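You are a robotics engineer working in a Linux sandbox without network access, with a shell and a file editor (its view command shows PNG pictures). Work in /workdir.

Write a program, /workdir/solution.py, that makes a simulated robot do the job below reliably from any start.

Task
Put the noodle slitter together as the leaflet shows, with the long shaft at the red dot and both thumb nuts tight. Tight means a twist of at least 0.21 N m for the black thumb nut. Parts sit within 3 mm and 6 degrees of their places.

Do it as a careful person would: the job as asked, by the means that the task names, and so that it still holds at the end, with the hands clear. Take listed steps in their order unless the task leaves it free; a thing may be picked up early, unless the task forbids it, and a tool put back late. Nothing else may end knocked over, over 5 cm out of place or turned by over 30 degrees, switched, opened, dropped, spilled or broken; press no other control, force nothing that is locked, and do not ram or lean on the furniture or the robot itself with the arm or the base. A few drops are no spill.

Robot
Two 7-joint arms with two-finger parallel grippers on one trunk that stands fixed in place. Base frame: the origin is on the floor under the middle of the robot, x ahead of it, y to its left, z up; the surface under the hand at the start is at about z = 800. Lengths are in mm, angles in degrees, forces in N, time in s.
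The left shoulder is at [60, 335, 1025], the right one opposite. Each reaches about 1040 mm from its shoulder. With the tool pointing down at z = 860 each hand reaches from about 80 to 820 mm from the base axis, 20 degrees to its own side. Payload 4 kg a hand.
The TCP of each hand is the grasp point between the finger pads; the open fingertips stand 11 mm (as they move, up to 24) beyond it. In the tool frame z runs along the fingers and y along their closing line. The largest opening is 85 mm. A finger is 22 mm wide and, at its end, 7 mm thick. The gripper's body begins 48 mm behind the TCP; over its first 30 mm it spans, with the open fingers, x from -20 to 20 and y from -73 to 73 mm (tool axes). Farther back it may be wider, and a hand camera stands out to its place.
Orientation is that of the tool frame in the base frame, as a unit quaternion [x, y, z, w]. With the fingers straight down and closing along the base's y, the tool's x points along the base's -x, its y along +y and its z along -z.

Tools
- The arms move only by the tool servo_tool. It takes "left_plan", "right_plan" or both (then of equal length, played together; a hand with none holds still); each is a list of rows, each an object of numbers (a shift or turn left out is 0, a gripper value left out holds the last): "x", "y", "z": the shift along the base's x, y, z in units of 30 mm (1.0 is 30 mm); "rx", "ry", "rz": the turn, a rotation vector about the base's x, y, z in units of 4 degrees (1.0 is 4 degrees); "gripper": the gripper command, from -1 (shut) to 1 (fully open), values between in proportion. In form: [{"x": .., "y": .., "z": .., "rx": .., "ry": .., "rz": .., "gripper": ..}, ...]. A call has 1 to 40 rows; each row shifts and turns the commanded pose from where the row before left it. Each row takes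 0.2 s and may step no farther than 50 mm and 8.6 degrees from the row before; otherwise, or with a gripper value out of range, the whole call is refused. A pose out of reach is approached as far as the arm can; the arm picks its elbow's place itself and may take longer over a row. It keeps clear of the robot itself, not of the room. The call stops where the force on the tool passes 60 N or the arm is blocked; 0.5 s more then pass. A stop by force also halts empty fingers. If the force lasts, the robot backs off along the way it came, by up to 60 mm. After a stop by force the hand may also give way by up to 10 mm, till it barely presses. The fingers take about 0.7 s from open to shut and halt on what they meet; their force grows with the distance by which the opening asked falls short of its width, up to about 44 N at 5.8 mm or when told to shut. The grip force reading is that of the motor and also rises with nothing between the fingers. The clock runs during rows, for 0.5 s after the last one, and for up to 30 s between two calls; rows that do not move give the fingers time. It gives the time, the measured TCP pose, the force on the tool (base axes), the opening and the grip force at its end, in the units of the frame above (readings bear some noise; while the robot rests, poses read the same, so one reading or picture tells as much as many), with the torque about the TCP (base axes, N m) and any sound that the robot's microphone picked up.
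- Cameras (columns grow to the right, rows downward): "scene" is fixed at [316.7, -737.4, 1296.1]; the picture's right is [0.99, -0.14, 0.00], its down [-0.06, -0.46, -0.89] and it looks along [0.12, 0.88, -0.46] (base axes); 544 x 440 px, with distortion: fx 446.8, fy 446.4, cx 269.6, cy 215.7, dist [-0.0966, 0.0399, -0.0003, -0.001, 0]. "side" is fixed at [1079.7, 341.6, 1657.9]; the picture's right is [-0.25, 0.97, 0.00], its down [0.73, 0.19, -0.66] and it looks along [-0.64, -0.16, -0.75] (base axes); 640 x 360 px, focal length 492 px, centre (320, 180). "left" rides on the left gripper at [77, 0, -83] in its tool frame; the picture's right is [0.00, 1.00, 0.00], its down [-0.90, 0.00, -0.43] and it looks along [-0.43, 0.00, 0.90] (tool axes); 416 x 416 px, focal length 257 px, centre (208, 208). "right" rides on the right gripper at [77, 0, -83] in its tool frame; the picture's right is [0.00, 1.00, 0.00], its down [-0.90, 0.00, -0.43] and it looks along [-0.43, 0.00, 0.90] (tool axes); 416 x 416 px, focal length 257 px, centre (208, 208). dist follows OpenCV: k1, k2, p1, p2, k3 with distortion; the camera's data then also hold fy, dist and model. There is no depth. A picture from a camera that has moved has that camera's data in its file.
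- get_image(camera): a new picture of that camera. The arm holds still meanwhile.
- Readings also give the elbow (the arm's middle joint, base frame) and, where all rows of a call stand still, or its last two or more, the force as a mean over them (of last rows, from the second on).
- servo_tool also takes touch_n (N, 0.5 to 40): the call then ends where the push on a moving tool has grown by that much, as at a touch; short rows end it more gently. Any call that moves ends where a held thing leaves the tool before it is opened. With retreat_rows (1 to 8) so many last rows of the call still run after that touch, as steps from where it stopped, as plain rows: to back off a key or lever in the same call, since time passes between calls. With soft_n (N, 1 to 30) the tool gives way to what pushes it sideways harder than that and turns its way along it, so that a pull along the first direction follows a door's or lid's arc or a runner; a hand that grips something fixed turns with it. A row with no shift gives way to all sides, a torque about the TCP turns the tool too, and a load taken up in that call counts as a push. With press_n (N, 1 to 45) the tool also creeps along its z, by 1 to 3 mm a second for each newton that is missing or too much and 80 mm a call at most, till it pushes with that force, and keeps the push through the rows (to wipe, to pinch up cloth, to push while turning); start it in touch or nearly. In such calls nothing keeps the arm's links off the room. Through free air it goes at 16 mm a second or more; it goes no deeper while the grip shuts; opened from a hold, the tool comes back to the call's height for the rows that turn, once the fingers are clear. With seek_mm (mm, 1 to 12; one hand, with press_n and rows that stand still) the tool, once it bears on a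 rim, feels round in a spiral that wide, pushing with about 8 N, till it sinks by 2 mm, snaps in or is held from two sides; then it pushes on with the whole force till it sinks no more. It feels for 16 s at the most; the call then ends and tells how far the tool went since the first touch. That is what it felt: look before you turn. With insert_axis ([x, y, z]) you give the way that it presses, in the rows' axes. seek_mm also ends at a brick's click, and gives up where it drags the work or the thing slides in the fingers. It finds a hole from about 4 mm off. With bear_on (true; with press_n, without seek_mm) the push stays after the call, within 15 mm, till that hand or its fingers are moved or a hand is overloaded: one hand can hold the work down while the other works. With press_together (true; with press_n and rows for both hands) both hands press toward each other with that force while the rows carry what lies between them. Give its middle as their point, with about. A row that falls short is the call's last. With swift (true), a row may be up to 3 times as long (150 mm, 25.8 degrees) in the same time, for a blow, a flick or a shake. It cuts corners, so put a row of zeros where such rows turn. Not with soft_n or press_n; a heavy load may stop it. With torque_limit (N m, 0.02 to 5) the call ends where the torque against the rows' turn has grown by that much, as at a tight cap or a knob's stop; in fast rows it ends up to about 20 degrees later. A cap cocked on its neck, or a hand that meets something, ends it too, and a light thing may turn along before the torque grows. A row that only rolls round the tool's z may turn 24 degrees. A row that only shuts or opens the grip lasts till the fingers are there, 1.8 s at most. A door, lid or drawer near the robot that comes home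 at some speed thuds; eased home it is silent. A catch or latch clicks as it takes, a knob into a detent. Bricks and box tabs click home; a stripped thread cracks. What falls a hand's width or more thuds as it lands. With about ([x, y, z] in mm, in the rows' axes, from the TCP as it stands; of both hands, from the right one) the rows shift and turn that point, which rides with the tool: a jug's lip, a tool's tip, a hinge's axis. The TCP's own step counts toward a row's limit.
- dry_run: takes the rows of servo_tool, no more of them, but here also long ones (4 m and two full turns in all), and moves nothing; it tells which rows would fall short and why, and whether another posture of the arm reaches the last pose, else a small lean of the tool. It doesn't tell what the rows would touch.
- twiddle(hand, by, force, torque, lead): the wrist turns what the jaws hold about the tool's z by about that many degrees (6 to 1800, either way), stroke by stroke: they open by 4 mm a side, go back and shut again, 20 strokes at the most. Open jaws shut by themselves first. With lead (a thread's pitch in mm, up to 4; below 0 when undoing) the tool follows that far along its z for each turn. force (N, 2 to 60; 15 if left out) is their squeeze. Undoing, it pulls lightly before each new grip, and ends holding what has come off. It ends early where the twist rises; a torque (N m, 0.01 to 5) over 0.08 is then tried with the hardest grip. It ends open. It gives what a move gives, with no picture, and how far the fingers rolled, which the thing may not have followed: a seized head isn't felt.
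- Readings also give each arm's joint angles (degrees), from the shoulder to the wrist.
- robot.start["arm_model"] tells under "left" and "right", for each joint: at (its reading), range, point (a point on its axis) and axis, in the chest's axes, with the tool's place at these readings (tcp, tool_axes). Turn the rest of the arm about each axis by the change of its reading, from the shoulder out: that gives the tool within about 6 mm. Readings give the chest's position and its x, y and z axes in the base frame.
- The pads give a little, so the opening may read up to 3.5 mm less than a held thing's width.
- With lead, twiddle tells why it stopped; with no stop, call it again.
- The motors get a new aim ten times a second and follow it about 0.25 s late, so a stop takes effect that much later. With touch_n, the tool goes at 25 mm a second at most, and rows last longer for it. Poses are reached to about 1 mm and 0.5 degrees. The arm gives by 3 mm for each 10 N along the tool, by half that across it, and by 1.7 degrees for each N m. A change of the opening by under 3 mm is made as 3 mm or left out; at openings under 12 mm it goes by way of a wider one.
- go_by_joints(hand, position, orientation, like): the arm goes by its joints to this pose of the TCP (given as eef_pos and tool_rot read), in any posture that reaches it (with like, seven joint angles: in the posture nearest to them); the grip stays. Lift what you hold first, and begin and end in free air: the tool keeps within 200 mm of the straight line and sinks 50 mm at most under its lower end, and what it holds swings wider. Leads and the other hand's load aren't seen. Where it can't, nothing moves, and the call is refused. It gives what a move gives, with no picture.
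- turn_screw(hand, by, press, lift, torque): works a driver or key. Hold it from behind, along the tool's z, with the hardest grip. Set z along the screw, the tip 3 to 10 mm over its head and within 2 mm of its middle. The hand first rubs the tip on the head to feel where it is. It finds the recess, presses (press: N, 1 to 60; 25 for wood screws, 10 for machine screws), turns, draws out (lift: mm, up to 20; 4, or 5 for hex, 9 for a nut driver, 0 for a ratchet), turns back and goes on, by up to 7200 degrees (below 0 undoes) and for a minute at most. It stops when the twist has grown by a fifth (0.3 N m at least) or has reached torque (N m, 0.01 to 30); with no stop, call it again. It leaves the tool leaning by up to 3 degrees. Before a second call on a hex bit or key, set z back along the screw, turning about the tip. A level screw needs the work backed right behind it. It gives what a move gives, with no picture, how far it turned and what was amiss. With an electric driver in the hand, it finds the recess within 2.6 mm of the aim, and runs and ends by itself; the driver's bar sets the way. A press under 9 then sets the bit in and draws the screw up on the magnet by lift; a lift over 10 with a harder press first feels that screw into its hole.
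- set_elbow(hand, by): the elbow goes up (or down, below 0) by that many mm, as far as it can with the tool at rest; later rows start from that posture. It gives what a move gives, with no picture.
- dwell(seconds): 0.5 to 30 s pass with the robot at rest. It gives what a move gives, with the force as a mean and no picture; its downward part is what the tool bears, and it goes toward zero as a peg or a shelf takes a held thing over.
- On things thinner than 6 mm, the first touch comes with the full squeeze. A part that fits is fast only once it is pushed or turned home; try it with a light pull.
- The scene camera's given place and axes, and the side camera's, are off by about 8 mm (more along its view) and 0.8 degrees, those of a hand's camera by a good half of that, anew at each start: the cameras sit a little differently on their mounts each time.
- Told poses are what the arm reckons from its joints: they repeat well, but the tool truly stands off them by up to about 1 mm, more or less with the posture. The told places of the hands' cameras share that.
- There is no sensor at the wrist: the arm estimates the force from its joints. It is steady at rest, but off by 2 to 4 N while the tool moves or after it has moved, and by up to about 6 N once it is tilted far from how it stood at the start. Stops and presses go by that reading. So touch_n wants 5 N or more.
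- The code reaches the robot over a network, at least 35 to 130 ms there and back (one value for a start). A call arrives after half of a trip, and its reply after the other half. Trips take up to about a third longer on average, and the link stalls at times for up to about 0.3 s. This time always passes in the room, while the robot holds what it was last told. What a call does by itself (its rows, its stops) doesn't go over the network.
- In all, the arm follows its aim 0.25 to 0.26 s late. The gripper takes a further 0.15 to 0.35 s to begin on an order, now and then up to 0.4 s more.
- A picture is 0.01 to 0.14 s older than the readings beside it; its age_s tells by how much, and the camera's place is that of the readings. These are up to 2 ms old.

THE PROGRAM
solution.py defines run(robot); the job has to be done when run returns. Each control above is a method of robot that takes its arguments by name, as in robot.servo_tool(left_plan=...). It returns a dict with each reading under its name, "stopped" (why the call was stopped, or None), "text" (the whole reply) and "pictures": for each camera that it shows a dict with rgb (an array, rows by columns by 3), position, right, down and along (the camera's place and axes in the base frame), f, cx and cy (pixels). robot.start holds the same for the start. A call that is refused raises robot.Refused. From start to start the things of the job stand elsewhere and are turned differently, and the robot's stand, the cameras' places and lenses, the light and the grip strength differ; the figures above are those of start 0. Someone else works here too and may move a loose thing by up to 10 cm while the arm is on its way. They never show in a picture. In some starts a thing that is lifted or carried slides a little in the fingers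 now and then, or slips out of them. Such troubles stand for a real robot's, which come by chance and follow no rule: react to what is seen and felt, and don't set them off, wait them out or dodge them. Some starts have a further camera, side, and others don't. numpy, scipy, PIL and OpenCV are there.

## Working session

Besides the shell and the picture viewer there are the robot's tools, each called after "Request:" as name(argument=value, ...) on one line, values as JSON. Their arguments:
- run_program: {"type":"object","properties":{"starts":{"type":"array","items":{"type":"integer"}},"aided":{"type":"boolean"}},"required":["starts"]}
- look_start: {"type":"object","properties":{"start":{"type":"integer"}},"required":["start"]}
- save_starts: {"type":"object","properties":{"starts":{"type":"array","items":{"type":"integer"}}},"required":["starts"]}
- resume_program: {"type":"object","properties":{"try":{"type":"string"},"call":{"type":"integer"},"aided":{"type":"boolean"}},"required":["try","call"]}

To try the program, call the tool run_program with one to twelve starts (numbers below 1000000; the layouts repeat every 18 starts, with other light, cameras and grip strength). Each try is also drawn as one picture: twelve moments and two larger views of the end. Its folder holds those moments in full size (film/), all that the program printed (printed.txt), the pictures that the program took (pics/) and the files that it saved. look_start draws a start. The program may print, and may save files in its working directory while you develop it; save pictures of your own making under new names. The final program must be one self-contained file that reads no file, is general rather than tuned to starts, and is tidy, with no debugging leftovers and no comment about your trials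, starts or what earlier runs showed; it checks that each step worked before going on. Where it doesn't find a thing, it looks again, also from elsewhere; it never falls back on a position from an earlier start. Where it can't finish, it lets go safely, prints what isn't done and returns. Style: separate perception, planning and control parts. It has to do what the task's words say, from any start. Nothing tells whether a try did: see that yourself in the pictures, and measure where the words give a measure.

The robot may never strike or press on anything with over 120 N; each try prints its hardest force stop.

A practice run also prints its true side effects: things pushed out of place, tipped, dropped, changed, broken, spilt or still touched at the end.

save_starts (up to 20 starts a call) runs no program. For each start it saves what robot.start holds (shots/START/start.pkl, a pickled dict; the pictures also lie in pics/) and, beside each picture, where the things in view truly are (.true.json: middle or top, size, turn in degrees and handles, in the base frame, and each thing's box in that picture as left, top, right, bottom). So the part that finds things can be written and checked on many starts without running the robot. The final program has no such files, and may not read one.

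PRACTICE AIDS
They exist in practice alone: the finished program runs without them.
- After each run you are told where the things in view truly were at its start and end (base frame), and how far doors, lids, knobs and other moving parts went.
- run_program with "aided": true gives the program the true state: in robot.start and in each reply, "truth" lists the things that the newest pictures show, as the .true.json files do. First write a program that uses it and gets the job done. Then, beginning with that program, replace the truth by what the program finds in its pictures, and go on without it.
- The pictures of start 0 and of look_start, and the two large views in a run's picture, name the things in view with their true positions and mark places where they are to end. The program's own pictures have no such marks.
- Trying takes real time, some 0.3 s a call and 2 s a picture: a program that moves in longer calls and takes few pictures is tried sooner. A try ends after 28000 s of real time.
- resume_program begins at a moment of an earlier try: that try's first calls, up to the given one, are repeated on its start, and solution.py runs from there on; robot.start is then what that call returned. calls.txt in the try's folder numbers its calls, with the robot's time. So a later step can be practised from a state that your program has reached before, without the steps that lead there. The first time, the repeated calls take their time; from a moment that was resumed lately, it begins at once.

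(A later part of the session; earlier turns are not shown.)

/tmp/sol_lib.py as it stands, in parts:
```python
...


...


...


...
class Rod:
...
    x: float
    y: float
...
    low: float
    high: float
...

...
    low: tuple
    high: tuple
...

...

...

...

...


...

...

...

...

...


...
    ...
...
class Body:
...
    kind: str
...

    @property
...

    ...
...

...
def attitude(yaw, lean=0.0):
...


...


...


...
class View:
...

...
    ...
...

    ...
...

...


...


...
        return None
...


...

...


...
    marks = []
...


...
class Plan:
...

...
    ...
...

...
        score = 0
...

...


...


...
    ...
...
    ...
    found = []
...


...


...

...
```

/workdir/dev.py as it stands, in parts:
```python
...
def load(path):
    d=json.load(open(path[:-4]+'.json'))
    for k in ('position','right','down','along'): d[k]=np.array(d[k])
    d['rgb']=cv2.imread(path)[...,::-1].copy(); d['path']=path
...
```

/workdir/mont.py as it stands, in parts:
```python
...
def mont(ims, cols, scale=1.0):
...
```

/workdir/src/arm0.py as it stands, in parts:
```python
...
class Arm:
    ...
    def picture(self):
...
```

View /workdir/v/a.png

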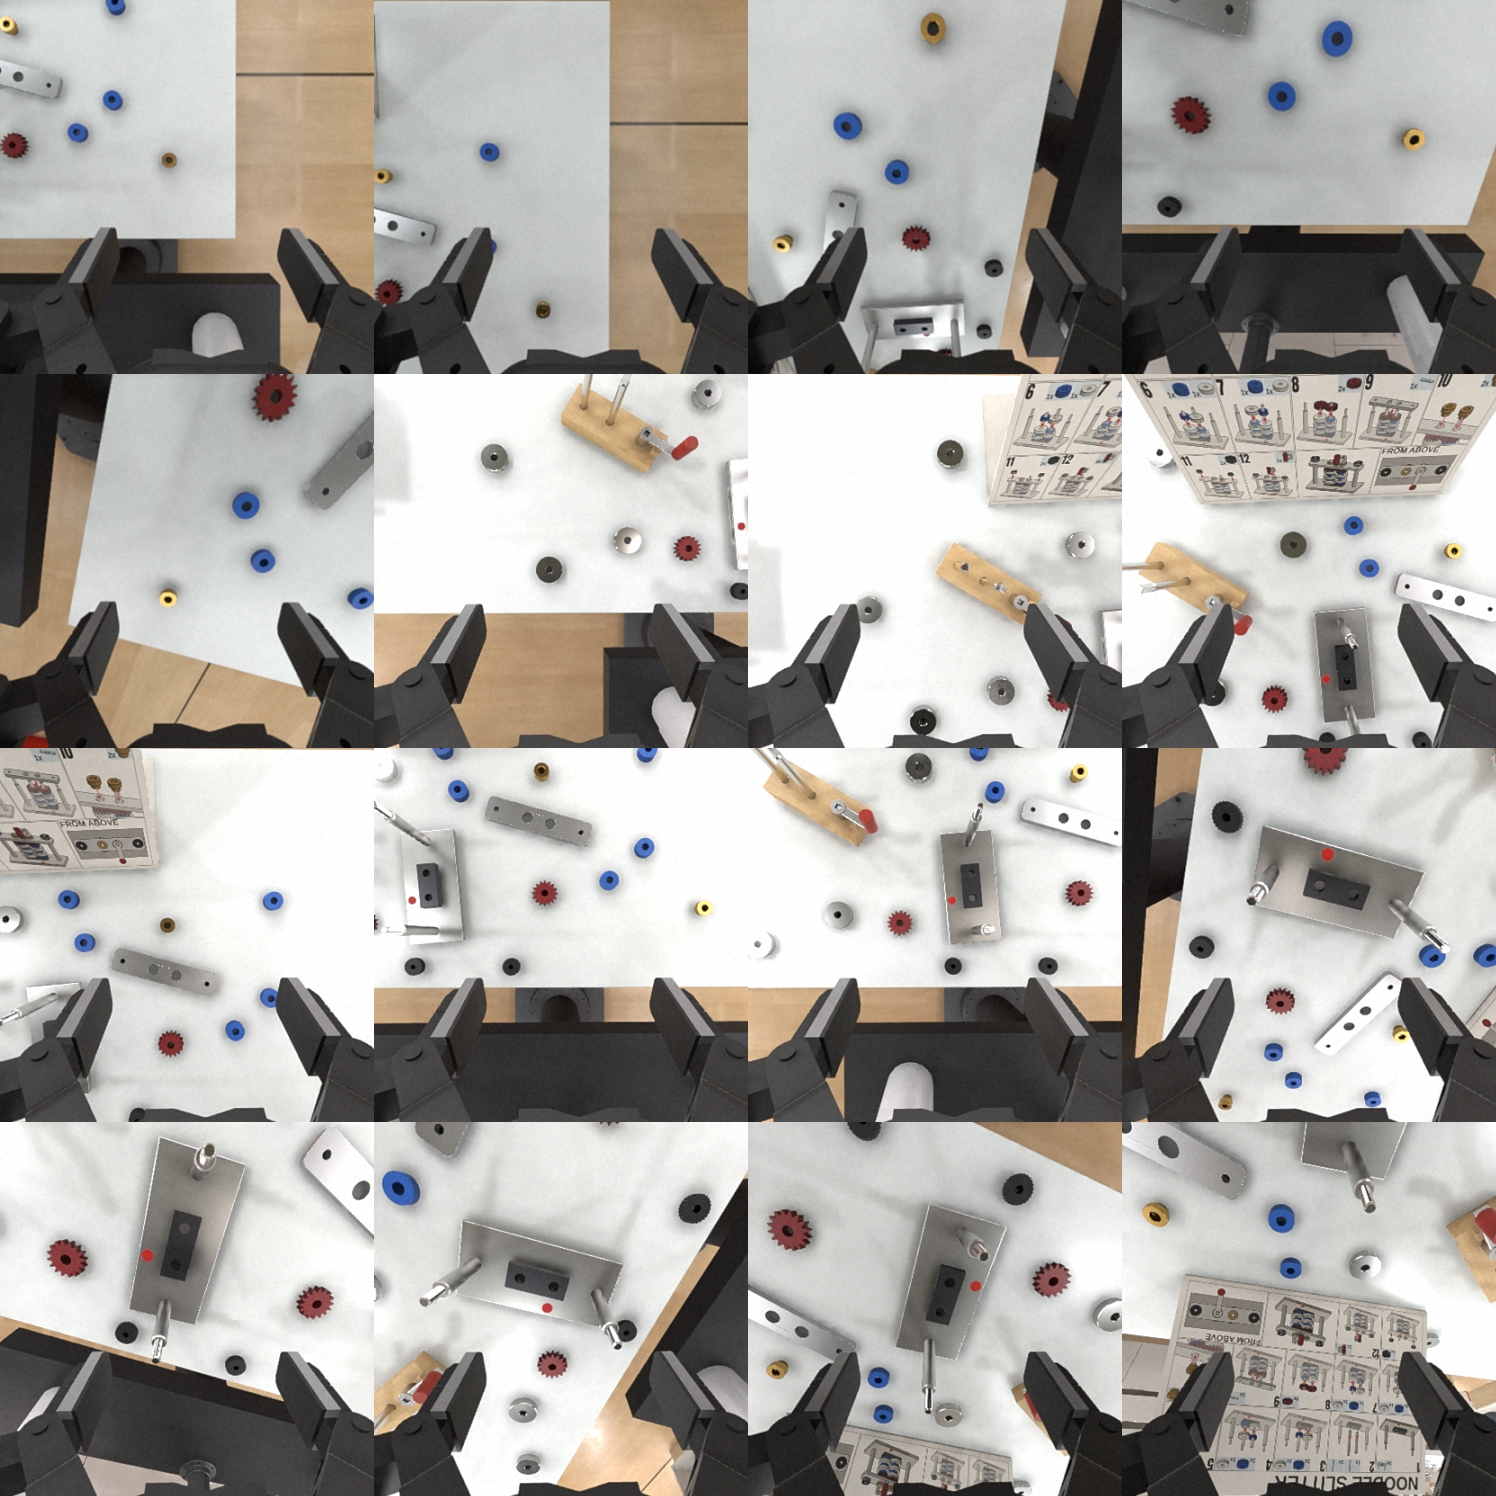

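```bash
cd /workdir; cat > src/a_head.py <<'E'
"""Assembles the noodle slitter as its leaflet shows.

The file has four parts: shapes of the things, perception, planning and control.
Lengths are in mm, angles in degrees and forces in N; places are in the robot's base frame.
"""
from dataclasses import dataclass, field

import cv2
import numpy as np
from scipy.optimize import least_squares
from scipy.spatial.transform import Rotation

UP = np.array([0.0, 0.0, 1.0])


class Trouble(Exception):
    """A step did not work out."""


def wrap(angle, period=360.0):
    """The angle brought to within half a period of zero."""
    return (angle + period / 2) % period - period / 2


def bearing(vector):
    return float(np.degrees(np.arctan2(vector[1], vector[0])))


def heading(angle):
    return np.array([np.cos(np.radians(angle)), np.sin(np.radians(angle)), 0.0])


def turned(yaw):
    return Rotation.from_euler("z", yaw, degrees=True)


def span(a, b):
    """The level distance between two places."""
    return float(np.hypot(a[0] - b[0], a[1] - b[1]))


E
cat > src/b_shapes.py <<'E'
# ======================================================================================
# Shapes: each thing in its own frame, with z = 0 on its underside
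# ======================================================================================

def segment(a, b, pitch):
    """Points along a straight edge, and its direction at each."""
    a, b = np.array(a, float), np.array(b, float)
    length = np.linalg.norm(b - a)
    count = max(1, int(length / pitch))
    steps = (np.arange(count) + 0.5)[:, None] / count
    return a + steps * (b - a), np.tile((b - a) / length, (count, 1))


def circle(x, y, z, radius, pitch):
    """Points round a level circle, and its direction at each."""
    angles = np.linspace(0, 2 * np.pi, max(16, int(2 * np.pi * radius / pitch)), endpoint=False)
    cos, sin, zero = np.cos(angles), np.sin(angles), np.zeros(len(angles))
    return np.c_[x + radius * cos, y + radius * sin, z + zero], np.c_[-sin, cos, zero]


def crossing(start, step, low, high):
    """The stretch of each line start + t * step that lies between low and high."""
    step = np.where(np.abs(step) < 1e-9, 1e-9, step)
    a, b = (low - start) / step, (high - start) / step
    return np.minimum(a, b), np.maximum(a, b)


@dataclass
class Rod:
    """An upright cylinder; `shows` names which of its top, foot and sides make clean edges."""
    x: float
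    y: float
    radius: float
    low: float
    high: float
    shows: str = "top foot sides"

    def edges(self, eye, pitch):
        found = [circle(self.x, self.y, z, self.radius, pitch)
                 for name, z in (("top", self.high), ("foot", self.low)) if name in self.shows]
        away = span(eye, (self.x, self.y))
        if "sides" in self.shows and away > 3 * self.radius:
            toward, spread = bearing(eye[:2] - [self.x, self.y]), np.degrees(np.arccos(self.radius / away))
            for angle in (toward - spread, toward + spread):
                foot = [self.x, self.y, self.low] + self.radius * heading(angle)
                found.append(segment(foot, foot + (self.high - self.low) * UP, 1.5 * pitch))
        return found

    def hides(self, points, eye, skin):
        sight, start = eye - points, points[:, :2] - [self.x, self.y]
        enter, leave = crossing(points[:, 2], sight[:, 2], self.low - skin, self.high + skin)
        a = (sight[:, :2] ** 2).sum(1) + 1e-9
        b = (sight[:, :2] * start).sum(1)
        gap = b * b - a * ((start ** 2).sum(1) - (self.radius + skin) ** 2)
        root = np.sqrt(np.maximum(gap, 0))
        enter = np.maximum(np.maximum(enter, (-b - root) / a), 0)
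        return (gap > 0) & (enter < np.minimum(np.minimum(leave, (-b + root) / a), 1))

    def hull(self):
        return np.vstack([circle(self.x, self.y, z, self.radius, 6)[0]
                          for z in np.linspace(self.low, self.high, 2 + int((self.high - self.low) / 10))])


@dataclass
class Block:
    """A box between two corners; its edges keep `trim` away from rounded corners."""
    low: tuple
    high: tuple
    shows: str = "top foot"
    trim: float = 0.0

    def rim(self, z, pitch, trim):
        (x0, y0, _), (x1, y1, _) = self.low, self.high
        return ([segment((x0 + trim, y, z), (x1 - trim, y, z), pitch) for y in (y0, y1)]
                + [segment((x, y0 + trim, z), (x, y1 - trim, z), pitch) for x in (x0, x1)])

    def edges(self, eye, pitch):
        return [edge for name, z in (("top", self.high[2]), ("foot", self.low[2])) if name in self.shows
                for edge in self.rim(z, 1.5 * pitch, self.trim)]

    def hides(self, points, eye, skin):
        enter, leave = crossing(points, eye - points, np.array(self.low) - skin, np.array(self.high) + skin)
        return np.maximum(enter.max(1), 0) < np.minimum(leave.min(1), 1)

    def hull(self):
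        counts = 2 + (np.subtract(self.high, self.low) / 10).astype(int)
        return np.stack(np.meshgrid(*map(np.linspace, self.low, self.high, counts)), -1).reshape(-1, 3)


class Marking:
    """Edges on a face, such as the mouth of a hole; they hide nothing."""

    def __init__(self, *curves):
        self.curves = list(curves)

    def edges(self, eye, pitch):
        return self.curves

    def hides(self, points, eye, skin):
        return np.zeros(len(points), bool)

    def hull(self):
        return np.zeros((0, 3))


def spot(x, y, z, radius):
    return Marking(circle(x, y, z, radius, 1.5))


def square(z, side):
    return Marking(*Block((-side / 2, -side / 2, z), (side / 2, side / 2, z)).rim(z, 1.5, 0.5))


def teeth(z):
    flanks = []
    for angle in np.arange(0, 360, TOOTH_PITCH):
        for side in (-1, 1):
            flanks.append(segment(18.4 * heading(angle + side * 4.9) + z * UP,
                                  21.6 * heading(angle + side * 2.0) + z * UP, 1.5))
    return Marking(*flanks)


TOOTH_PITCH = 20.0
DISC_HEIGHT = 12.0
BASE_TOP, SOCKET_TOP, SHOULDER_TOP, STUD_TOP = 12.0, 24.0, 101.0, 129.0
SOCKET_X = {"long shaft": 20.0, "short shaft": -20.0}
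POST_X = (75.0, -75.0)
RED_DOT = (20.0, -34.0)
RACK_TOP = 26.0
RACK_PLACES = {"short shaft": (-60.0, 0.0, 6.0), "long shaft": (-10.0, 0.0, 6.0), "crank": (50.0, 0.0, 26.0)}
HEIGHT = {"ring": 12.0, "spacer": 12.0, "gear": 12.0, "bush": 16.0, "nut": 16.0, "plate": 10.0,
          "short shaft": 109.0, "long shaft": 129.0, "crank": 25.0, "frame": BASE_TOP, "rack": RACK_TOP}
WIDTH = {"ring": 46.0, "spacer": 32.0, "gear": 44.0, "bush": 24.0, "nut": 30.0, "plate": 40.0,
         "short shaft": 12.0, "long shaft": 12.0, "crank": 22.0}
SHAPES = {
    "ring": [Rod(0, 0, 23, 0, 12), spot(0, 0, 12, 6.6)],
    "spacer": [Rod(0, 0, 16, 0, 12), spot(0, 0, 12, 6.5)],
    "gear": [Rod(0, 0, 18, 0, 12, ""), teeth(12), spot(0, 0, 12, 6.5)],
    "bush": [Rod(0, 0, 12, 8, 16), Rod(0, 0, 9, 0, 8, "foot"), spot(0, 0, 16, 6.5)],
    "nut": [Rod(0, 0, 14.6, 4, 16), spot(0, 0, 16, 4.2)],
    "plate": [Block((-92, -20, 0), (92, 20, 10), trim=8),
              *[spot(x, 0, 10, 9.3) for x in SOCKET_X.values()], *[spot(x, 0, 10, 4.6) for x in POST_X]],
    "short shaft": [Rod(0, 0, 6, 0, 107, "sides"), Rod(0, 0, 4, 107, 109, "top")],
    "long shaft": [Rod(0, 0, 6, 0, 107, "sides"), Block((-4, -4, 107), (4, 4, 128), ""), square(129, 5.5)],
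    "crank": [Rod(0, 0, 11, 0, 25, "top sides"), square(25, 9), Block((12, -6, 17), (52, 6, 23), "top", 1),
              Rod(60, 0, 9, 23, 58, "top sides")],
    "frame": [Block((-95, -45, 0), (95, 45, BASE_TOP), "top"), Block((-36, -15, BASE_TOP), (36, 15, SOCKET_TOP)),
              spot(*RED_DOT, BASE_TOP, 7), *[spot(x, 0, SOCKET_TOP, 6.4) for x in SOCKET_X.values()],
              *[Rod(x, 0, 7, BASE_TOP, SHOULDER_TOP, "top sides") for x in POST_X],
              *[Rod(x, 0, 4, SHOULDER_TOP, STUD_TOP, "sides") for x in POST_X]],
    "rack": [Block((-85, -30, 0), (85, 30, RACK_TOP))],
}


@dataclass(eq=False)
class Body:
    """A thing of a known shape at a place."""
    kind: str
    pos: np.ndarray
    rot: Rotation = field(default_factory=Rotation.identity)

    @property
    def yaw(self):
        return bearing(self.rot.apply([1, 0, 0]))

    @property
    def tilt(self):
        return float(np.degrees(np.arccos(np.clip(self.rot.apply(UP)[2], -1, 1))))

    @property
    def top(self):
        return self.at((0, 0, HEIGHT[self.kind]))

    def at(self, points):
        return self.rot.apply(points) + self.pos

    def local(self, points):
        return self.rot.inv().apply(np.asarray(points, float) - self.pos)

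    def copy(self):
        return Body(self.kind, self.pos.copy(), self.rot)

    def hides(self, points, eye, skin):
        points, eye = self.local(points), self.local(eye)
        return np.any([piece.hides(points, eye, skin) for piece in SHAPES[self.kind]], axis=0)

    def edges(self, eye, pitch=2.0):
        """The points of its edges that face the eye, and the edges' directions."""
        curves = [curve for piece in SHAPES[self.kind] for curve in piece.edges(self.local(eye), pitch)]
        points = self.at(np.vstack([curve[0] for curve in curves]))
        directions = self.rot.apply(np.vstack([curve[1] for curve in curves]))
        facing = ~self.hides(points, eye, -0.2)
        return points[facing], directions[facing]

    def hull(self):
        return self.at(np.vstack([piece.hull() for piece in SHAPES[self.kind]]))


FINGERS_DOWN = Rotation.from_quat([0, 1, 0, 0])
CAMERA_PLACE = np.array([77.0, 0.0, -83.0])
CAMERA_AXES = Rotation.from_euler("ZYX", [90, 0, -25.5], degrees=True).as_matrix()


def attitude(yaw, lean=0.0):
    """The tool pointing down, its camera looking toward `yaw`, its fingers leaning that way by `lean`."""
    return Rotation.from_euler("ZY", [yaw, -lean], degrees=True) * FINGERS_DOWN


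def fingertip(opening):
    """How far the fingertips stand beyond the TCP."""
    return float(np.interp(opening, [0, 21, 32, 42, 53, 64, 75, 85], [24.3, 24.1, 23.5, 22.3, 20.6, 17.8, 14.5, 11]))


def hand_outline(opening):
    """Corners of the convex pieces of the hand that its camera sees, in the tool frame."""
    tip, half = fingertip(opening), opening / 2
    pieces = [[(x, y, z) for x in (-20, 20) for y in (-35, 35) for z in (-47, -56)]]
    for side in (-1, 1):
        pieces.append([(x, side * y, z) for x in (-11, 11)
                       for y, z in ((half, tip), (half + 7, tip), (half + 15, tip - 38), (half, tip - 38))])
        pieces.append([(x, side * y, z) for x in (-20, 20)
                       for y, z in ((half, tip - 38), (half + 24, tip - 34), (75, -56), (min(half, 10), -56))])
    return [np.array(piece, float) for piece in pieces]


E
cat > src/c_see.py <<'E'
# ======================================================================================
# Perception
# ======================================================================================

class View:
    """A hand camera's picture, placed with the correction `mount` (shift, then turn, in camera axes)."""

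    def __init__(self, picture, mount, opening):
        self.rgb = cv2.GaussianBlur(np.asarray(picture["rgb"], np.float32), (0, 0), 0.6)
        self.tone = np.log(self.rgb + 40)
        self.focal = picture["f"]
        self.centre = np.array([picture["cx"], picture["cy"]]) - 0.5
        self.told_eye = np.array(picture["position"], float)
        self.told_axes = Rotation.from_matrix(
            np.column_stack([picture[name] for name in ("right", "down", "along")])).as_matrix()
        self.tool_rot = Rotation.from_matrix(self.told_axes @ CAMERA_AXES.T)
        self.tool_pos = self.told_eye - self.tool_rot.apply(CAMERA_PLACE)
        self.opening = opening
        self.remount(mount)

    def remount(self, mount):
        self.eye = self.told_eye + self.told_axes @ mount[:3]
        self.axes = self.told_axes @ Rotation.from_rotvec(mount[3:]).as_matrix()
        self.maps = {}

    def project(self, points):
        local = (points - self.eye) @ self.axes
        return local[..., :2] / np.maximum(local[..., 2:], 1.0) * self.focal + self.centre

    def ray(self, pixels):
        flat = (np.asarray(pixels, float) - self.centre) / self.focal
        return np.concatenate([flat, np.ones_like(flat[..., :1])], -1) @ self.axes.T

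    @property
    def clear(self):
        """1 where the picture shows the room, 0 on the hand and at the border."""
        if "clear" not in self.maps:
            mask = np.zeros(self.rgb.shape[:2], np.uint8)
            mask[1:-1, 1:-1] = 1
            for piece in hand_outline(self.opening):
                corners = self.project(self.tool_pos + self.tool_rot.apply(piece))
                cv2.fillConvexPoly(mask, cv2.convexHull(corners.round().astype(np.int32)), 0)
            self.maps["clear"] = cv2.erode(mask, np.ones((7, 7), np.uint8)).astype(np.float32)
        return self.maps["clear"]

    @property
    def colours(self):
        """Per pixel, from 0 to 1: how blue, red, yellow and dark it is beside the white table."""
        if "colours" not in self.maps:
            pixels = self.rgb[self.clear > 0][::7]
            grey = pixels[np.ptp(pixels, axis=1) < 0.3 * pixels.max(1)]
            grey = grey if len(grey) > 100 else pixels
            white = np.median(grey[grey.sum(1) >= np.median(grey.sum(1))], axis=0)
            r, g, b = np.moveaxis(self.rgb / white, 2, 0)
            level = np.maximum(np.maximum(r, g), b) + 0.08
            self.maps["colours"] = np.dstack([
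                ramp((b - r) / level, 0.15, 0.35),
                ramp((r - g) / level, 0.2, 0.35) * ramp((g - b) / level, 0.25, 0.12),
                ramp((g - b) / level, 0.1, 0.2) * ramp((r - g) / level, -0.05, 0.02),
                ramp(level, 0.65, 0.45) * ramp(np.abs(r - b) / level, 0.25, 0.15)]).astype(np.float32)
        return self.maps["colours"]

    def sample(self, image, pixels):
        pixels = np.asarray(pixels, np.float32)
        grid = pixels if pixels.ndim == 3 else pixels[None]
        values = cv2.remap(image, grid[..., 0], grid[..., 1], cv2.INTER_LINEAR, borderMode=cv2.BORDER_CONSTANT)
        return values if pixels.ndim == 3 else values[0]


BLUE, RED, YELLOW, DARK = range(4)


def ramp(value, start, end):
    return np.clip((value - start) / (end - start), 0, 1)


# ---- Fitting shapes to the edges in pictures ------------------------------------------

def visible_edges(body, view, others):
    """The body's edge points that the view shows, their pixels, and the normals in the picture."""
    points, directions = body.edges(view.eye)
    pixels = view.project(points)
    shown = (view.sample(view.clear, pixels) > 0.99) & ((points - view.eye) @ view.axes[:, 2] > 20)
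    for other in others:
        if other is not body and shown.any() and span(other.pos, body.pos) < 300:
            shown &= ~other.hides(points, view.eye, -0.2 if span(other.pos, body.pos) < 100 else 1.0)
    along = view.project(points + 0.1 * directions) - pixels
    along /= np.linalg.norm(along, axis=1, keepdims=True) + 1e-12
    return points[shown], pixels[shown], np.c_[-along[:, 1], along[:, 0]][shown]


def nearest_edges(view, pixels, normals, reach):
    """For each pixel the offset along its normal to the likeliest edge, and how plain that edge is."""
    offsets = np.arange(-2 * reach - 1.5, 2 * reach + 1.6, 0.5)
    line = pixels[:, None] + offsets[None, :, None] * normals[:, None]
    aside = np.c_[normals[:, 1], -normals[:, 0]][:, None]
    profile = sum(view.sample(view.tone, line + shift * aside) for shift in (-0.8, 0, 0.8)) / 3
    slope = np.linalg.norm(profile[:, 2:] - profile[:, :-2], axis=2)
    slope *= view.sample(view.clear, line)[:, 1:-1] > 0.99
    before, middle, after = slope[:, :-2], slope[:, 1:-1], slope[:, 2:]
    plain = middle ** 2 / (middle ** 2 + 0.07 ** 2)
    merit = ((middle >= before) & (middle > after)) * plain * middle ** 0.3
    merit = merit * np.exp(-0.5 * (offsets[2:-2] / reach) ** 2)
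    rows, best = np.arange(len(pixels)), merit.argmax(1)
    a, b, c = before[rows, best], middle[rows, best], after[rows, best]
    offset = offsets[2:-2][best] + 0.25 * np.clip((a - c) / np.minimum(a - 2 * b + c, -1e-6), -1, 1)
    return offset, plain[rows, best] * (merit[rows, best] > 0)


def edge_equations(body, view, others, reach):
    """Offsets to the seen edges, their weights, and their slopes by the body's pose and the camera's mount."""
    points, pixels, normals = visible_edges(body, view, others)
    if len(points) < 8:
        return None
    offset, plain = nearest_edges(view, pixels, normals, reach)
    local = (points - view.eye) @ view.axes
    slope = np.c_[normals, -(normals * local[:, :2]).sum(1) / local[:, 2]] * view.focal / local[:, 2:]
    in_room = slope @ view.axes.T
    by_pose = np.c_[in_room, np.cross(points - body.top, in_room)]
    by_mount = np.c_[-slope, np.cross(slope, local)]
    return offset, plain / (1 + (offset / (0.6 * reach)) ** 2), by_pose, by_mount


def shift_body(body, step):
    pivot, turn = body.top, Rotation.from_rotvec(step[3:])
    body.pos, body.rot = pivot + step[:3] + turn.apply(body.pos - pivot), turn * body.rot


def fit(body, views, leeway, others=(), reaches=(4, 3, 2, 1.5, 1, 1)):
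    """Moves the body onto its edges and tells how well they match.

    `leeway` holds the expected errors: along x, y and z, then about x, y and z."""
    scale = np.r_[leeway[:3], np.radians(leeway[3:])]
    moved = np.zeros(6)
    for reach in reaches:
        normal, pull = np.eye(6), -moved
        for view in views:
            equations = edge_equations(body, view, others, reach)
            if equations:
                offset, weight, slopes = equations[0], equations[1], equations[2] * scale
                normal += slopes.T @ (slopes * weight[:, None])
                pull = pull + slopes.T @ (offset * weight)
        step = np.linalg.solve(normal, pull)
        moved += step
        shift_body(body, step * scale)
    return match(body, views, others)


def match(body, views, others=()):
    """The share of the body's visible edges that the pictures bear out."""
    marks = []
    for view in views:
        _, pixels, normals = visible_edges(body, view, others)
        if len(pixels) >= 8:
            offset, plain = nearest_edges(view, pixels, normals, 1.0)
            marks.append(plain * np.exp(-0.5 * (offset / 0.8) ** 2))
    return float(np.concatenate(marks).mean()) if marks else 0.0


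ON_TABLE = (10, 10, 0, 0, 0, 10)


# ---- Searching a level plane for shapes -----------------------------------------------

class Plan:
    """Several views merged on the level plane at height z, as seen from above."""

    def __init__(self, views, low, high, z, cell):
        self.low, self.cell, self.z = np.array(low[:2], float), cell, z
        xs, ys = np.meshgrid(np.arange(low[0], high[0], cell), np.arange(low[1], high[1], cell))
        grid = np.dstack([xs, ys, np.full(xs.shape, z)])
        self.edges = np.zeros(xs.shape + (2,), np.float32)
        self.colours = np.zeros(xs.shape + (4,), np.float32)
        total = np.zeros(xs.shape, np.float32)
        for view in views:
            pixels = view.project(grid)
            sight = grid - view.eye
            steep = -sight[..., 2] / np.linalg.norm(sight, axis=2)
            clear = cv2.erode(view.sample(view.clear, pixels), np.ones((3, 3), np.uint8)) > 0.99
            weight = (clear * (sight @ view.axes[:, 2] > 20) * (steep > 0.55) * steep ** 6).astype(np.float32)
            tone = view.sample(view.tone, pixels)
            gx, gy = (cv2.Sobel(tone, cv2.CV_32F, dx, 1 - dx, scale=1 / 8) for dx in (1, 0))
            xx, yy, xy = (gx * gx).sum(2), (gy * gy).sum(2), (gx * gy).sum(2)
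            self.edges += np.dstack([xx - yy, 2 * xy]) * (weight / (xx + yy + 0.04 ** 2))[..., None]
            self.colours += view.sample(view.colours, pixels) * weight[..., None]
            total += weight
        self.seen = total > 0
        self.edges /= total[..., None] + 1e-6
        self.colours /= total[..., None] + 1e-6

    def offsets(self, radius):
        steps = np.arange(-int(radius / self.cell + 2), int(radius / self.cell + 2) + 1) * self.cell
        return np.meshgrid(steps, steps)

    def mean(self, colour, mask):
        kernel = mask.astype(np.float32) / mask.sum()
        return cv2.filter2D(self.colours[..., colour], -1, kernel, borderType=cv2.BORDER_CONSTANT)

    def band(self, colour, inner, outer):
        """Everywhere, the share of the colour between two radii."""
        radius = np.hypot(*self.offsets(outer))
        return self.mean(colour, (radius >= inner) & (radius <= outer))

    def outline(self, curves, yaw=0.0):
        """Everywhere, how well edges run along these curves, turned by yaw."""
        points, directions = (turned(yaw).apply(np.vstack(part)) for part in zip(*curves))
        size = len(self.offsets(np.abs(points[:, :2]).max())[0])
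        cells = (points[:, :2] / self.cell).round().astype(int) + size // 2
        double = 2 * np.arctan2(directions[:, 1], directions[:, 0])
        score = 0
        for layer, values in enumerate((-np.cos(double), -np.sin(double))):
            kernel = np.zeros((size, size), np.float32)
            np.add.at(kernel, (cells[:, 1], cells[:, 0]), values / len(values))
            score = score + cv2.filter2D(self.edges[..., layer], -1, kernel, borderType=cv2.BORDER_CONSTANT)
        return score

    def peaks(self, score, least, apart=25.0):
        """Places and values of the score's peaks, best first."""
        score, found = score * self.seen, []
        while len(found) < 20 and score.max() > least:
            row, column = np.unravel_index(score.argmax(), score.shape)
            found.append((np.r_[self.low + self.cell * np.array([column, row]), self.z], float(score.max())))
            cv2.circle(score, (int(column), int(row)), int(apart / self.cell), 0, -1)
        return found


def disc_score(plan, kind):
    """Everywhere, from 0 to 1: how much it looks like the top of a round part of this kind."""
    radius = WIDTH[kind] / 2
    if kind == "ring":
        rim, bore = (plan.outline([circle(0, 0, 0, r, 0.5)]) for r in (radius, 6.6))
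        return 0.8 * rim + 0.4 * bore - sum(plan.band(colour, 9, 18) for colour in (BLUE, RED, YELLOW))
    colour, inner = {"spacer": (BLUE, 8), "gear": (RED, 8), "bush": (YELLOW, 7), "nut": (DARK, 0)}[kind]
    inside = plan.band(colour, inner, min(radius - 1, 18))
    return inside - 1.5 * plan.band(colour, radius + 4, radius + 8)


def find_discs(plan, kind, least=0.45):
    return [(Body(kind, place - HEIGHT[kind] * UP), score)
            for place, score in plan.peaks(disc_score(plan, kind), least)]


def find_oblong(plan, kind):
    """The likeliest poses of the frame, the plate or the rack, up to half a turn."""
    curves = [curve for piece in SHAPES[kind] for curve in piece.edges(UP * 1e3, 1.0)
              if np.allclose(curve[0][:, 2], HEIGHT[kind])]
    best, best_yaw = np.full(plan.seen.shape, -1, np.float32), np.zeros(plan.seen.shape)
    xs, ys = plan.offsets(100)
    for yaw in np.arange(0, 180, 2.5):
        score = plan.outline(curves, yaw)
        if kind != "plate":
            along, across = (np.abs(xs * np.cos(a) + ys * np.sin(a)) for a in np.radians([yaw, yaw + 90]))
            colour, length, breadth = (DARK, 34, 13) if kind == "frame" else (YELLOW, 83, 28)
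            score = 0.7 * score + 0.3 * plan.mean(colour, (along < length) & (across < breadth))
        best_yaw[score > best] = yaw
        best = np.maximum(best, score)
    found = []
    for place, score in plan.peaks(best, 0.3, 60)[:4]:
        column, row = ((place[:2] - plan.low) / plan.cell).round().astype(int)
        found.append((Body(kind, place - HEIGHT[kind] * UP, turned(best_yaw[row, column])), score))
    return found


def colour_at(views, point, colour):
    """How strongly the views show the colour at a point."""
    pixels = [(view, view.project(point[None])) for view in views]
    values = [view.sample(view.colours, pixel)[0, colour] for view, pixel in pixels
              if view.sample(view.clear, pixel)[0] > 0.99]
    return float(np.mean(values)) if values else 0.0


# ---- Calibrating a hand camera --------------------------------------------------------

MOUNT_LEEWAY = np.r_[5.0, 5.0, 9.0, np.radians([0.6, 0.6, 0.6])]
WORK_LOW, WORK_HIGH = (150, -520), (920, 820)


def rough_mount(views, table):
    """A first estimate of the camera's mount, from the coloured parts that several views show."""
    places, sightings = [], []
    for view in views:
        view.remount(np.zeros(6))
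        plan = Plan([view], view.eye - 330, view.eye + 330, table + DISC_HEIGHT, 1.5)
        for kind in ("spacer", "gear"):
            for body, _ in find_discs(plan, kind, 0.55):
                index = next((k for k, place in enumerate(places) if span(place, body.pos) < 30), len(places))
                if index == len(places):
                    places.append(body.top)
                sightings.append((view, index, view.project(body.top)))

    def errors(values):
        for view in views:
            view.remount(values[:6] * MOUNT_LEEWAY)
        points = np.c_[values[7:].reshape(-1, 2), np.full(len(places), table + DISC_HEIGHT + 10 * values[6])]
        return np.concatenate([values[:7]] + [view.project(points[k]) - pixel for view, k, pixel in sightings])

    start = np.r_[np.zeros(7), np.ravel([place[:2] for place in places])]
    values = least_squares(errors, start, loss="soft_l1").x
    errors(values)
    return values[:6] * MOUNT_LEEWAY, table + 10 * values[6]


def refine_mount(mount, views, bodies, table_leeway):
    """Fits the mount, the bodies on the table and the table's height to all views; gives mount and rise."""
    mount, rise = mount.copy(), 0.0
    scale = np.r_[MOUNT_LEEWAY, table_leeway, np.tile([10, 10, 0.2], len(bodies))]
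    tall = [body for body in bodies if body.kind in ("frame", "rack")]
    for reach in (2, 1.5, 1, 1, 1):
        normal, pull = np.diag(1 / scale ** 2), -np.r_[mount, rise, np.zeros(3 * len(bodies))] / scale ** 2
        for k, body in enumerate(bodies):
            columns = np.r_[0:7, 7 + 3 * k:10 + 3 * k]
            for view in views:
                equations = edge_equations(body, view, tall, reach)
                if equations:
                    offset, weight, by_pose, by_mount = equations
                    slopes = np.c_[by_mount, by_pose[:, [2, 0, 1, 5]]]
                    normal[np.ix_(columns, columns)] += slopes.T @ (slopes * weight[:, None])
                    pull[columns] += slopes.T @ (offset * weight)
        step = np.linalg.solve(normal, pull)
        mount, rise = mount + step[:6], rise + step[6]
        for view in views:
            view.remount(mount)
        for body, (x, y, yaw) in zip(bodies, step[7:].reshape(-1, 3)):
            shift_body(body, np.array([x, y, step[6], 0, 0, yaw]))
    return mount, rise


E
cat >> dev.py <<'E'
import pickle, time
from mont import mont
def lib(*names):
    import sys, types
    src=''.join(open(f).read() for f in (names or sorted(glob.glob('/workdir/src/[a-z]_*.py'))))
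    open('/tmp/sol_lib.py','w').write(src)
    sys.path.insert(0,'/tmp'); import importlib; return importlib.import_module('sol_lib')
def truth(s):
    return json.load(open(f'/workdir/shots/{s%18}/pics/000_scene.true.json'))['things']
def overlay(S,view,bodies,s=2,others=None,crop=None,mask=False):
    im=cv2.resize(view.rgb[...,::-1].clip(0,255).astype(np.uint8),None,fx=s,fy=s,interpolation=cv2.INTER_CUBIC)
    if mask:
        m=cv2.resize(view.clear,None,fx=s,fy=s)<0.5; im[m,1]=np.minimum(im[m,1].astype(int)+50,255)
    for b in bodies:
        _,px,_=S.visible_edges(b,view,bodies if others is None else others)
        for p in px: cv2.circle(im,tuple(((p+.5)*s*16-8).round().astype(int)),12,(0,255,0),-1,cv2.LINE_AA,4)
    if crop is not None:
        c=((view.project(crop[0])+.5)*s).astype(int); r=crop[1]
        im=cv2.copyMakeBorder(im,r,r,r,r,0); c=np.clip(c,0,416*s); im=im[c[1]:c[1]+2*r,c[0]:c[0]+2*r]
    return im
E
cat > t1.py <<'E'
from dev import *
S=lib()
import sys
for f in sorted(glob.glob('runs/007*/views.pkl')):
    s=int(f.split('start')[1].split('/')[0]); P=pickle.load(open(f,'rb')); T=truth(s)
    t0=time.time()
    V={h:[S.View(p,np.zeros(6),85) for p in P if p['side']==h] for h in ('left','right')}
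    m,table=S.rough_mount(V['left'],800); m2,t2=S.rough_mount(V['right'],800)
    print(s,'rough',m[:3],np.degrees(m[3:]),table,'|',m2[:3],np.degrees(m2[3:]),t2,round(time.time()-t0,1))
    A=V['left']+V['right']; B=[]
    pl={h:S.Plan(A,S.WORK_LOW,S.WORK_HIGH,table+h,1.5) for h in (12,16,26)}
    for kind,h in (('frame',12),('rack',26),('plate',12)):
        c=S.find_oblong(pl[h],kind); print('  ',kind,[(b.pos[:2].round(),round(b.yaw),round(sc,2)) for b,sc in c])
        b=c[0][0]; b.pos[2]=table
        if kind=='frame' and S.colour_at(A,b.at((-20,34,12)),S.RED)>S.colour_at(A,b.at((20,-34,12)),S.RED): b.rot=S.turned(180)*b.rot
        B.append(b)
    for kind,n,h in (('ring',5,12),('spacer',5,12),('gear',2,12),('bush',2,16),('nut',2,16)):
        c=S.find_discs(pl[h],kind,0.25); print('  ',kind,[round(sc,2) for b,sc in c[:n]],[round(sc,2) for b,sc in c[n:n+3]])
        B+=[b for b,_ in c[:n]]
    print('   t',time.time()-t0)
    print('   ',[round(S.fit(b,V['left'],S.ON_TABLE,B[:2]),2) for b in B])
    m,rise=S.refine_mount(m,V['left'],[b for b in B if b.kind!='gear'],10)
    print('  fine',m[:3],np.degrees(m[3:]),table+rise,time.time()-t0)
    err=[]
    for b in B:
        d=[b.pos[:2]-t['centre'][:2] for t in T]; d=min(d,key=np.linalg.norm)
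        if b.kind in('ring','spacer','frame','plate'): err.append(d)
    print('   err',np.mean(err,0),np.std(err,0),np.abs(err).max())
    pickle.dump((m,table+rise,B),open(f'v/cal{s}.pkl','wb'))
E
python3 t1.py
```

```text
12 rough [  1.24   3.24 -10.12] [-0.19  0.04 -0.07] 796.3327780967016 | [-1.53 -1.87  3.34] [-0.11  0.12  0.19] 798.0317874414228 1.5
   frame [(array([663., 179.]), 70, 0.61), (array([ 166., -338.]), 90, 0.46), (array([236., 166.]), 90, 0.42), (array([ 166., -277.]), 90, 0.4)]
   rack [(array([668., 454.]), 105, 0.56), (array([292., 534.]), 90, 0.45), (array([ 831., -480.]), 0, 0.45), (array([ 654., -480.]), 0, 0.45)]
   plate [(array([638., -92.]), 160, 0.56), (array([630., 194.]), 70, 0.36), (array([ 660., -475.]), 0, 0.35), (array([342., -38.]), 90, 0.35)]
   ring [0.89, 0.86, 0.81, 0.78, 0.74] [0.51, 0.44, 0.43]
   spacer [0.99, 0.99, 0.99, 0.98, 0.94] []
   gear [0.99, 0.98] []
   bush [0.95, 0.91] [0.28, 0.27, 0.26]
   nut [0.98, 0.98] [0.39, 0.32, 0.32]
   t 16.751060485839844
    [0.34, 0.28, 0.44, 0.44, 0.45, 0.48, 0.47, 0.45, 0.53, 0.56, 0.55, 0.96, 0.45, 0.55, 0.54, 0.47, 0.38, 0.55, 0.61]
  fine [ 1.37  2.05 -9.03] [-0.27  0.04 -0.18] 799.4421659460764 18.299909114837646
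   err [ 1.31 -0.04] [0.43 0.75] 2.0893487319286237
14 rough [-0.85 -0.05  1.15] [-0.25 -0.29  0.09] 796.2549080575816 | [ 3.76 -1.96  5.26] [-0.05 -0.27  0.34] 796.4795993543381 1.3
   frame [(array([462., 214.]), 170, 0.64), (array([177., 392.]), 90, 0.51), (array([ 177., -308.]), 90, 0.49), (array([177., 131.]), 90, 0.49)]
   rack [(array([195., 576.]), 90, 0.52), (array([579., 444.]), 70, 0.49), (array([ 622., -480.]), 0, 0.47), (array([ 801., -480.]), 0, 0.45)]
   plate [(array([ 536., -174.]), 85, 0.68), (array([714.,  -8.]), 90, 0.42), (array([ 627., -475.]), 0, 0.36), (array([ 530., -234.]), 85, 0.35)]
   ring [1.09, 0.88, 0.84, 0.81, 0.77] [0.56, 0.55, 0.41]
   spacer [0.99, 0.98, 0.98, 0.98, 0.96] []
   gear [0.99, 0.99] []
   bush [0.98, 0.98] [0.37, 0.36, 0.3]
   nut [0.98, 0.95] [0.61, 0.42, 0.35]
   t 16.321006536483765
    [0.39, 0.29, 0.47, 0.71, 0.44, 0.43, 0.38, 0.37, 0.64, 0.5, 0.49, 0.44, 0.45, 0.4, 0.41, 0.57, 0.45, 0.41, 0.48]
  fine [-0.52 -0.97  2.03] [-0.28 -0.3  -0.06] 798.477682555821 17.781134605407715
   err [-0.02 -0.48] [0.41 0.79] 1.6946199687968715
17 rough [-2.74 -0.71  0.3 ] [-0.05 -0.03  0.08] 795.0260903647716 | [2.83 2.23 0.43] [-0.15 -0.2  -0.02] 791.9918071289811 1.3
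   frame [(array([524., 176.]), 92, 0.62), (array([166., 390.]), 90, 0.49), (array([237., 168.]), 90, 0.45), (array([ 166., -330.]), 90, 0.44)]
   rack [(array([618., 392.]), 92, 0.56), (array([248., 365.]), 90, 0.45), (array([291., 536.]), 90, 0.45), (array([291., 599.]), 90, 0.41)]
   plate [(array([ 554., -166.]), 10, 0.76), (array([489., 176.]), 92, 0.39), (array([604., 390.]), 92, 0.37), (array([ 614., -156.]), 10, 0.36)]
   ring [0.87, 0.86, 0.85, 0.79, 0.75] [0.55, 0.52, 0.43]
   spacer [0.99, 0.99, 0.98, 0.98, 0.95] []
   gear [0.99, 0.99] []
   bush [0.93, 0.93] [0.34, 0.29, 0.27]
   nut [0.98, 0.98] [0.4, 0.3, 0.29]
   t 16.633206844329834
    [0.41, 0.38, 0.62, 0.49, 0.46, 0.42, 0.4, 0.47, 0.58, 0.44, 0.55, 0.49, 0.41, 0.6, 0.5, 0.59, 0.38, 0.51, 0.52]
  fine [-1.19 -0.72  1.56] [-0.04 -0.25  0.11] 798.9627460983936 18.56038236618042
   err [ 0.3  -0.06] [0.44 0.42] 1.1106160124027156
3 rough [ 2.14 -0.51 -7.85] [ 0.24  0.37 -0.12] 794.2757199579239 | [ 0.89  0.98 -5.76] [-0.17 -0.28 -0.17] 795.4596859680265 1.4
   frame [(array([430.,  90.]), 78, 0.66), (array([177., 392.]), 90, 0.51), (array([177., 324.]), 90, 0.48), (array([ 177., -288.]), 90, 0.47)]
   rack [(array([492., 516.]), 92, 0.59), (array([196., 575.]), 90, 0.51), (array([ 622., -433.]), 0, 0.44), (array([ 801., -433.]), 0, 0.38)]
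   plate [(array([580., -44.]), 88, 0.67), (array([708.,  32.]), 92, 0.4), (array([242., 587.]), 90, 0.38), (array([711., -28.]), 92, 0.36)]
   ring [0.88, 0.87, 0.86, 0.84, 0.8] [0.55, 0.45, 0.44]
   spacer [0.99, 0.99, 0.99, 0.99, 0.97] [0.26]
   gear [0.99, 0.99] []
   bush [0.98, 0.9] [0.48, 0.37, 0.29]
   nut [0.99, 0.98] [0.3, 0.29, 0.28]
   t 16.793379306793213
    [0.49, 0.47, 0.46, 0.54, 0.47, 0.47, 0.59, 0.44, 0.57, 0.8, 0.54, 0.59, 0.47, 0.49, 0.63, 0.77, 0.67, 0.61, 0.55]
  fine [ 1.45  0.63 -7.92] [ 0.41  0.48 -0.07] 799.1252360593253 18.39107036590576
   err [ 0.33 -0.77] [0.54 0.6 ] 1.4830313607569963
5 rough [-5.24  0.82 -3.36] [-0.07  0.69 -0.08] 796.1926088562792 | [-6.1  -0.65 -6.14] [-0.12  0.22 -0.3 ] 793.6217797908475 1.4
   frame [(array([444., 218.]), 5, 0.67), (array([164., 390.]), 90, 0.49), (array([ 166., -343.]), 90, 0.46), (array([226., 173.]), 90, 0.46)]
   rack [(array([244., 318.]), 90, 0.58), (array([585., 472.]), 60, 0.56), (array([243., 540.]), 90, 0.56), (array([244., 380.]), 90, 0.53)]
   plate [(array([558.,  38.]), 75, 0.66), (array([250., 551.]), 90, 0.33), (array([254., 172.]), 90, 0.33), (array([ 820., -379.]), 0, 0.32)]
   ring [0.95, 0.88, 0.64, 0.63, 0.6] [0.5, 0.46, 0.41]
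   spacer [0.98, 0.98, 0.98, 0.97, 0.97] []
   gear [0.99, 0.98] []
   bush [0.97, 0.92] [0.39, 0.36, 0.35]
   nut [0.98, 0.98] [0.53, 0.46, 0.31]
   t 16.605751752853394
    [0.49, 0.24, 0.38, 0.61, 0.53, 0.44, 0.42, 0.38, 0.68, 0.48, 0.49, 0.66, 0.39, 0.53, 0.54, 0.56, 0.45, 0.54, 0.54]
  fine [-5.8   0.6  -0.55] [0.06 0.71 0.01] 798.4002134376578 18.30517077445984
   err [0.05 0.1 ] [0.49 0.43] 1.0017225610038167
7 rough [-0.82 -0.85  3.49] [-0.25  0.17  0.24] 795.8734710548248 | [ 0.87 -0.58  2.41] [-0.15  0.09 -0.21] 798.4676387127142 1.5
   frame [(array([486., 184.]), 85, 0.6), (array([168., 390.]), 90, 0.49), (array([228., 168.]), 90, 0.47), (array([228.,  41.]), 90, 0.44)]
   rack [(array([ 246., -328.]), 90, 0.58), (array([246., 366.]), 90, 0.58), (array([246., 538.]), 90, 0.53), (array([609., 404.]), 112, 0.52)]
   plate [(array([ 674., -210.]), 35, 0.71), (array([ 644., -476.]), 0, 0.36), (array([ 723., -175.]), 35, 0.35), (array([ 624., -246.]), 35, 0.34)]
   ring [0.94, 0.92, 0.88, 0.78, 0.73] [0.53, 0.46, 0.43]
   spacer [0.98, 0.98, 0.98, 0.97, 0.97] [0.28, 0.27]
   gear [0.99, 0.98] []
   bush [0.95, 0.94] [0.58, 0.36, 0.35]
   nut [0.99, 0.98] [0.62, 0.37, 0.35]
   t 17.75887370109558
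    [0.39, 0.2, 0.5, 0.49, 0.52, 0.44, 0.41, 0.39, 0.45, 0.44, 0.48, 0.42, 0.41, 0.51, 0.47, 0.57, 0.47, 0.56, 0.51]
  fine [-0.35 -2.01  5.12] [-0.31  0.05  0.16] 798.533224206562 19.3350248336792
   err [ 0.55 -0.67] [0.39 0.6 ] 2.0324670252063015
```

```bash
cd /workdir; cat > t2.py <<'E'
from dev import *
S=lib()
names='frame1 frame2 frame3 frame4 shaft1 shaft2 rack1 crank1 crank2 ring1 nut1 nut2 spacer1'.split()
M=np.r_[-1.41,3.9,10.31,np.radians([-0.02,0.13,-0.08])]
V=dict(zip(names,[S.View(load(f),M,85) for f in sorted(glob.glob('runs/003_start0/pics/*left.png'))[1:]]))
A=list(V.values())
B=S.Body
fr=B('frame',np.array([541.3,162.7,800]),S.turned(-45)); rk=B('rack',np.array([601.2,488.5,800]),S.turned(-71))
ds=[B('ring',np.array([x,y,800.])) for x,y in((313,341),(489,529),(560,628),(394,57))]+[B('spacer',np.array([x,y,800.])) for x,y in((317,178),(391,139))]+[B('nut',np.array([330,250,800.]))]
pl=B('plate',np.array([542,-47,800.]),S.turned(92))
bs=[fr,rk,pl]+ds
print([round(S.fit(b,A,S.ON_TABLE,bs),2) for b in bs])
M,r=S.refine_mount(M,A,bs,10); print(M[:3],np.degrees(M[3:]),r)
it=[B(k,rk.at(p),rk.rot) for k,p in S.RACK_PLACES.items()]
for b in it: print(b.kind,S.fit(b,A,(1,1,1,1,1,2),it+[rk]),rk.local(b.pos),b.tilt)
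al=bs+it
if __name__=='__main__':
    o=lambda n,p,s=4:overlay(S,V[n],al,s,crop=(p,260),mask=True)
    cv2.imwrite('v/a.png',mont([o('frame2',fr.at((20,-15,20)),3),o('frame3',fr.at((75,0,90))),o('frame4',fr.at((75,0,90))),o('crank2',it[2].at((25,0,25)),2.5),o('crank1',it[2].at((25,0,25)),2.5),o('shaft1',it[1].top,6),o('shaft1',it[0].top,6),o('rack1',it[1].at((-25,0,100))),o('nut2',ds[-1].top,6)],3))
E
python3 t2.py
```

```text
[0.63, 0.5, 0.79, 0.55, 0.57, 0.66, 0.63, 0.69, 0.59, 0.63]
[-2.42  3.62  9.87] [-0.06  0.11  0.08] 0.31960434850474095
short shaft 0.6010753029852961 [-60.9    1.08   5.3 ] 0.7541857209273176
long shaft 0.5564439915181056 [-10.25  -0.95   5.76] 0.34678797850675586
crank 0.561523517911986 [50.05 -0.56 25.41] 1.1127754028829124Traceback (most recent call last):
  File "/workdir/t2.py", line 19, in <module>
    cv2.imwrite('v/a.png',mont([o('frame2',fr.at((20,-15,20)),3),o('frame3',fr.at((75,0,90))),o('frame4',fr.at((75,0,90))),o('crank2',it[2].at((25,0,25)),2.5),o('crank1',it[2].at((25,0,25)),2.5),o('shaft1',it[1].top,6),o('shaft1',it[0].top,6),o('rack1',it[1].at((-25,0,100))),o('nut2',ds[-1].top,6)],3))
                                                                                                                           ~^^^^^^^^^^^^^^^^^^^^^^^^^^^^^^^^^^
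  File "/workdir/t2.py", line 18, in <lambda>
    o=lambda n,p,s=4:overlay(S,V[n],al,s,crop=(p,260),mask=True)
                     ~~~~~~~^^^^^^^^^^^^^^^^^^^^^^^^^^^^^^^^^^^^
  File "/workdir/dev.py", line 34, in overlay
    im=cv2.copyMakeBorder(im,r,r,r,r,0); c=np.clip(c,0,416*s); im=im[c[1]:c[1]+2*r,c[0]:c[0]+2*r]
                                                                  ~~^^^^^^^^^^^^^^^^^^^^^^^^^^^^^
TypeError: slice indices must be integers or None or have an __index__ method
```

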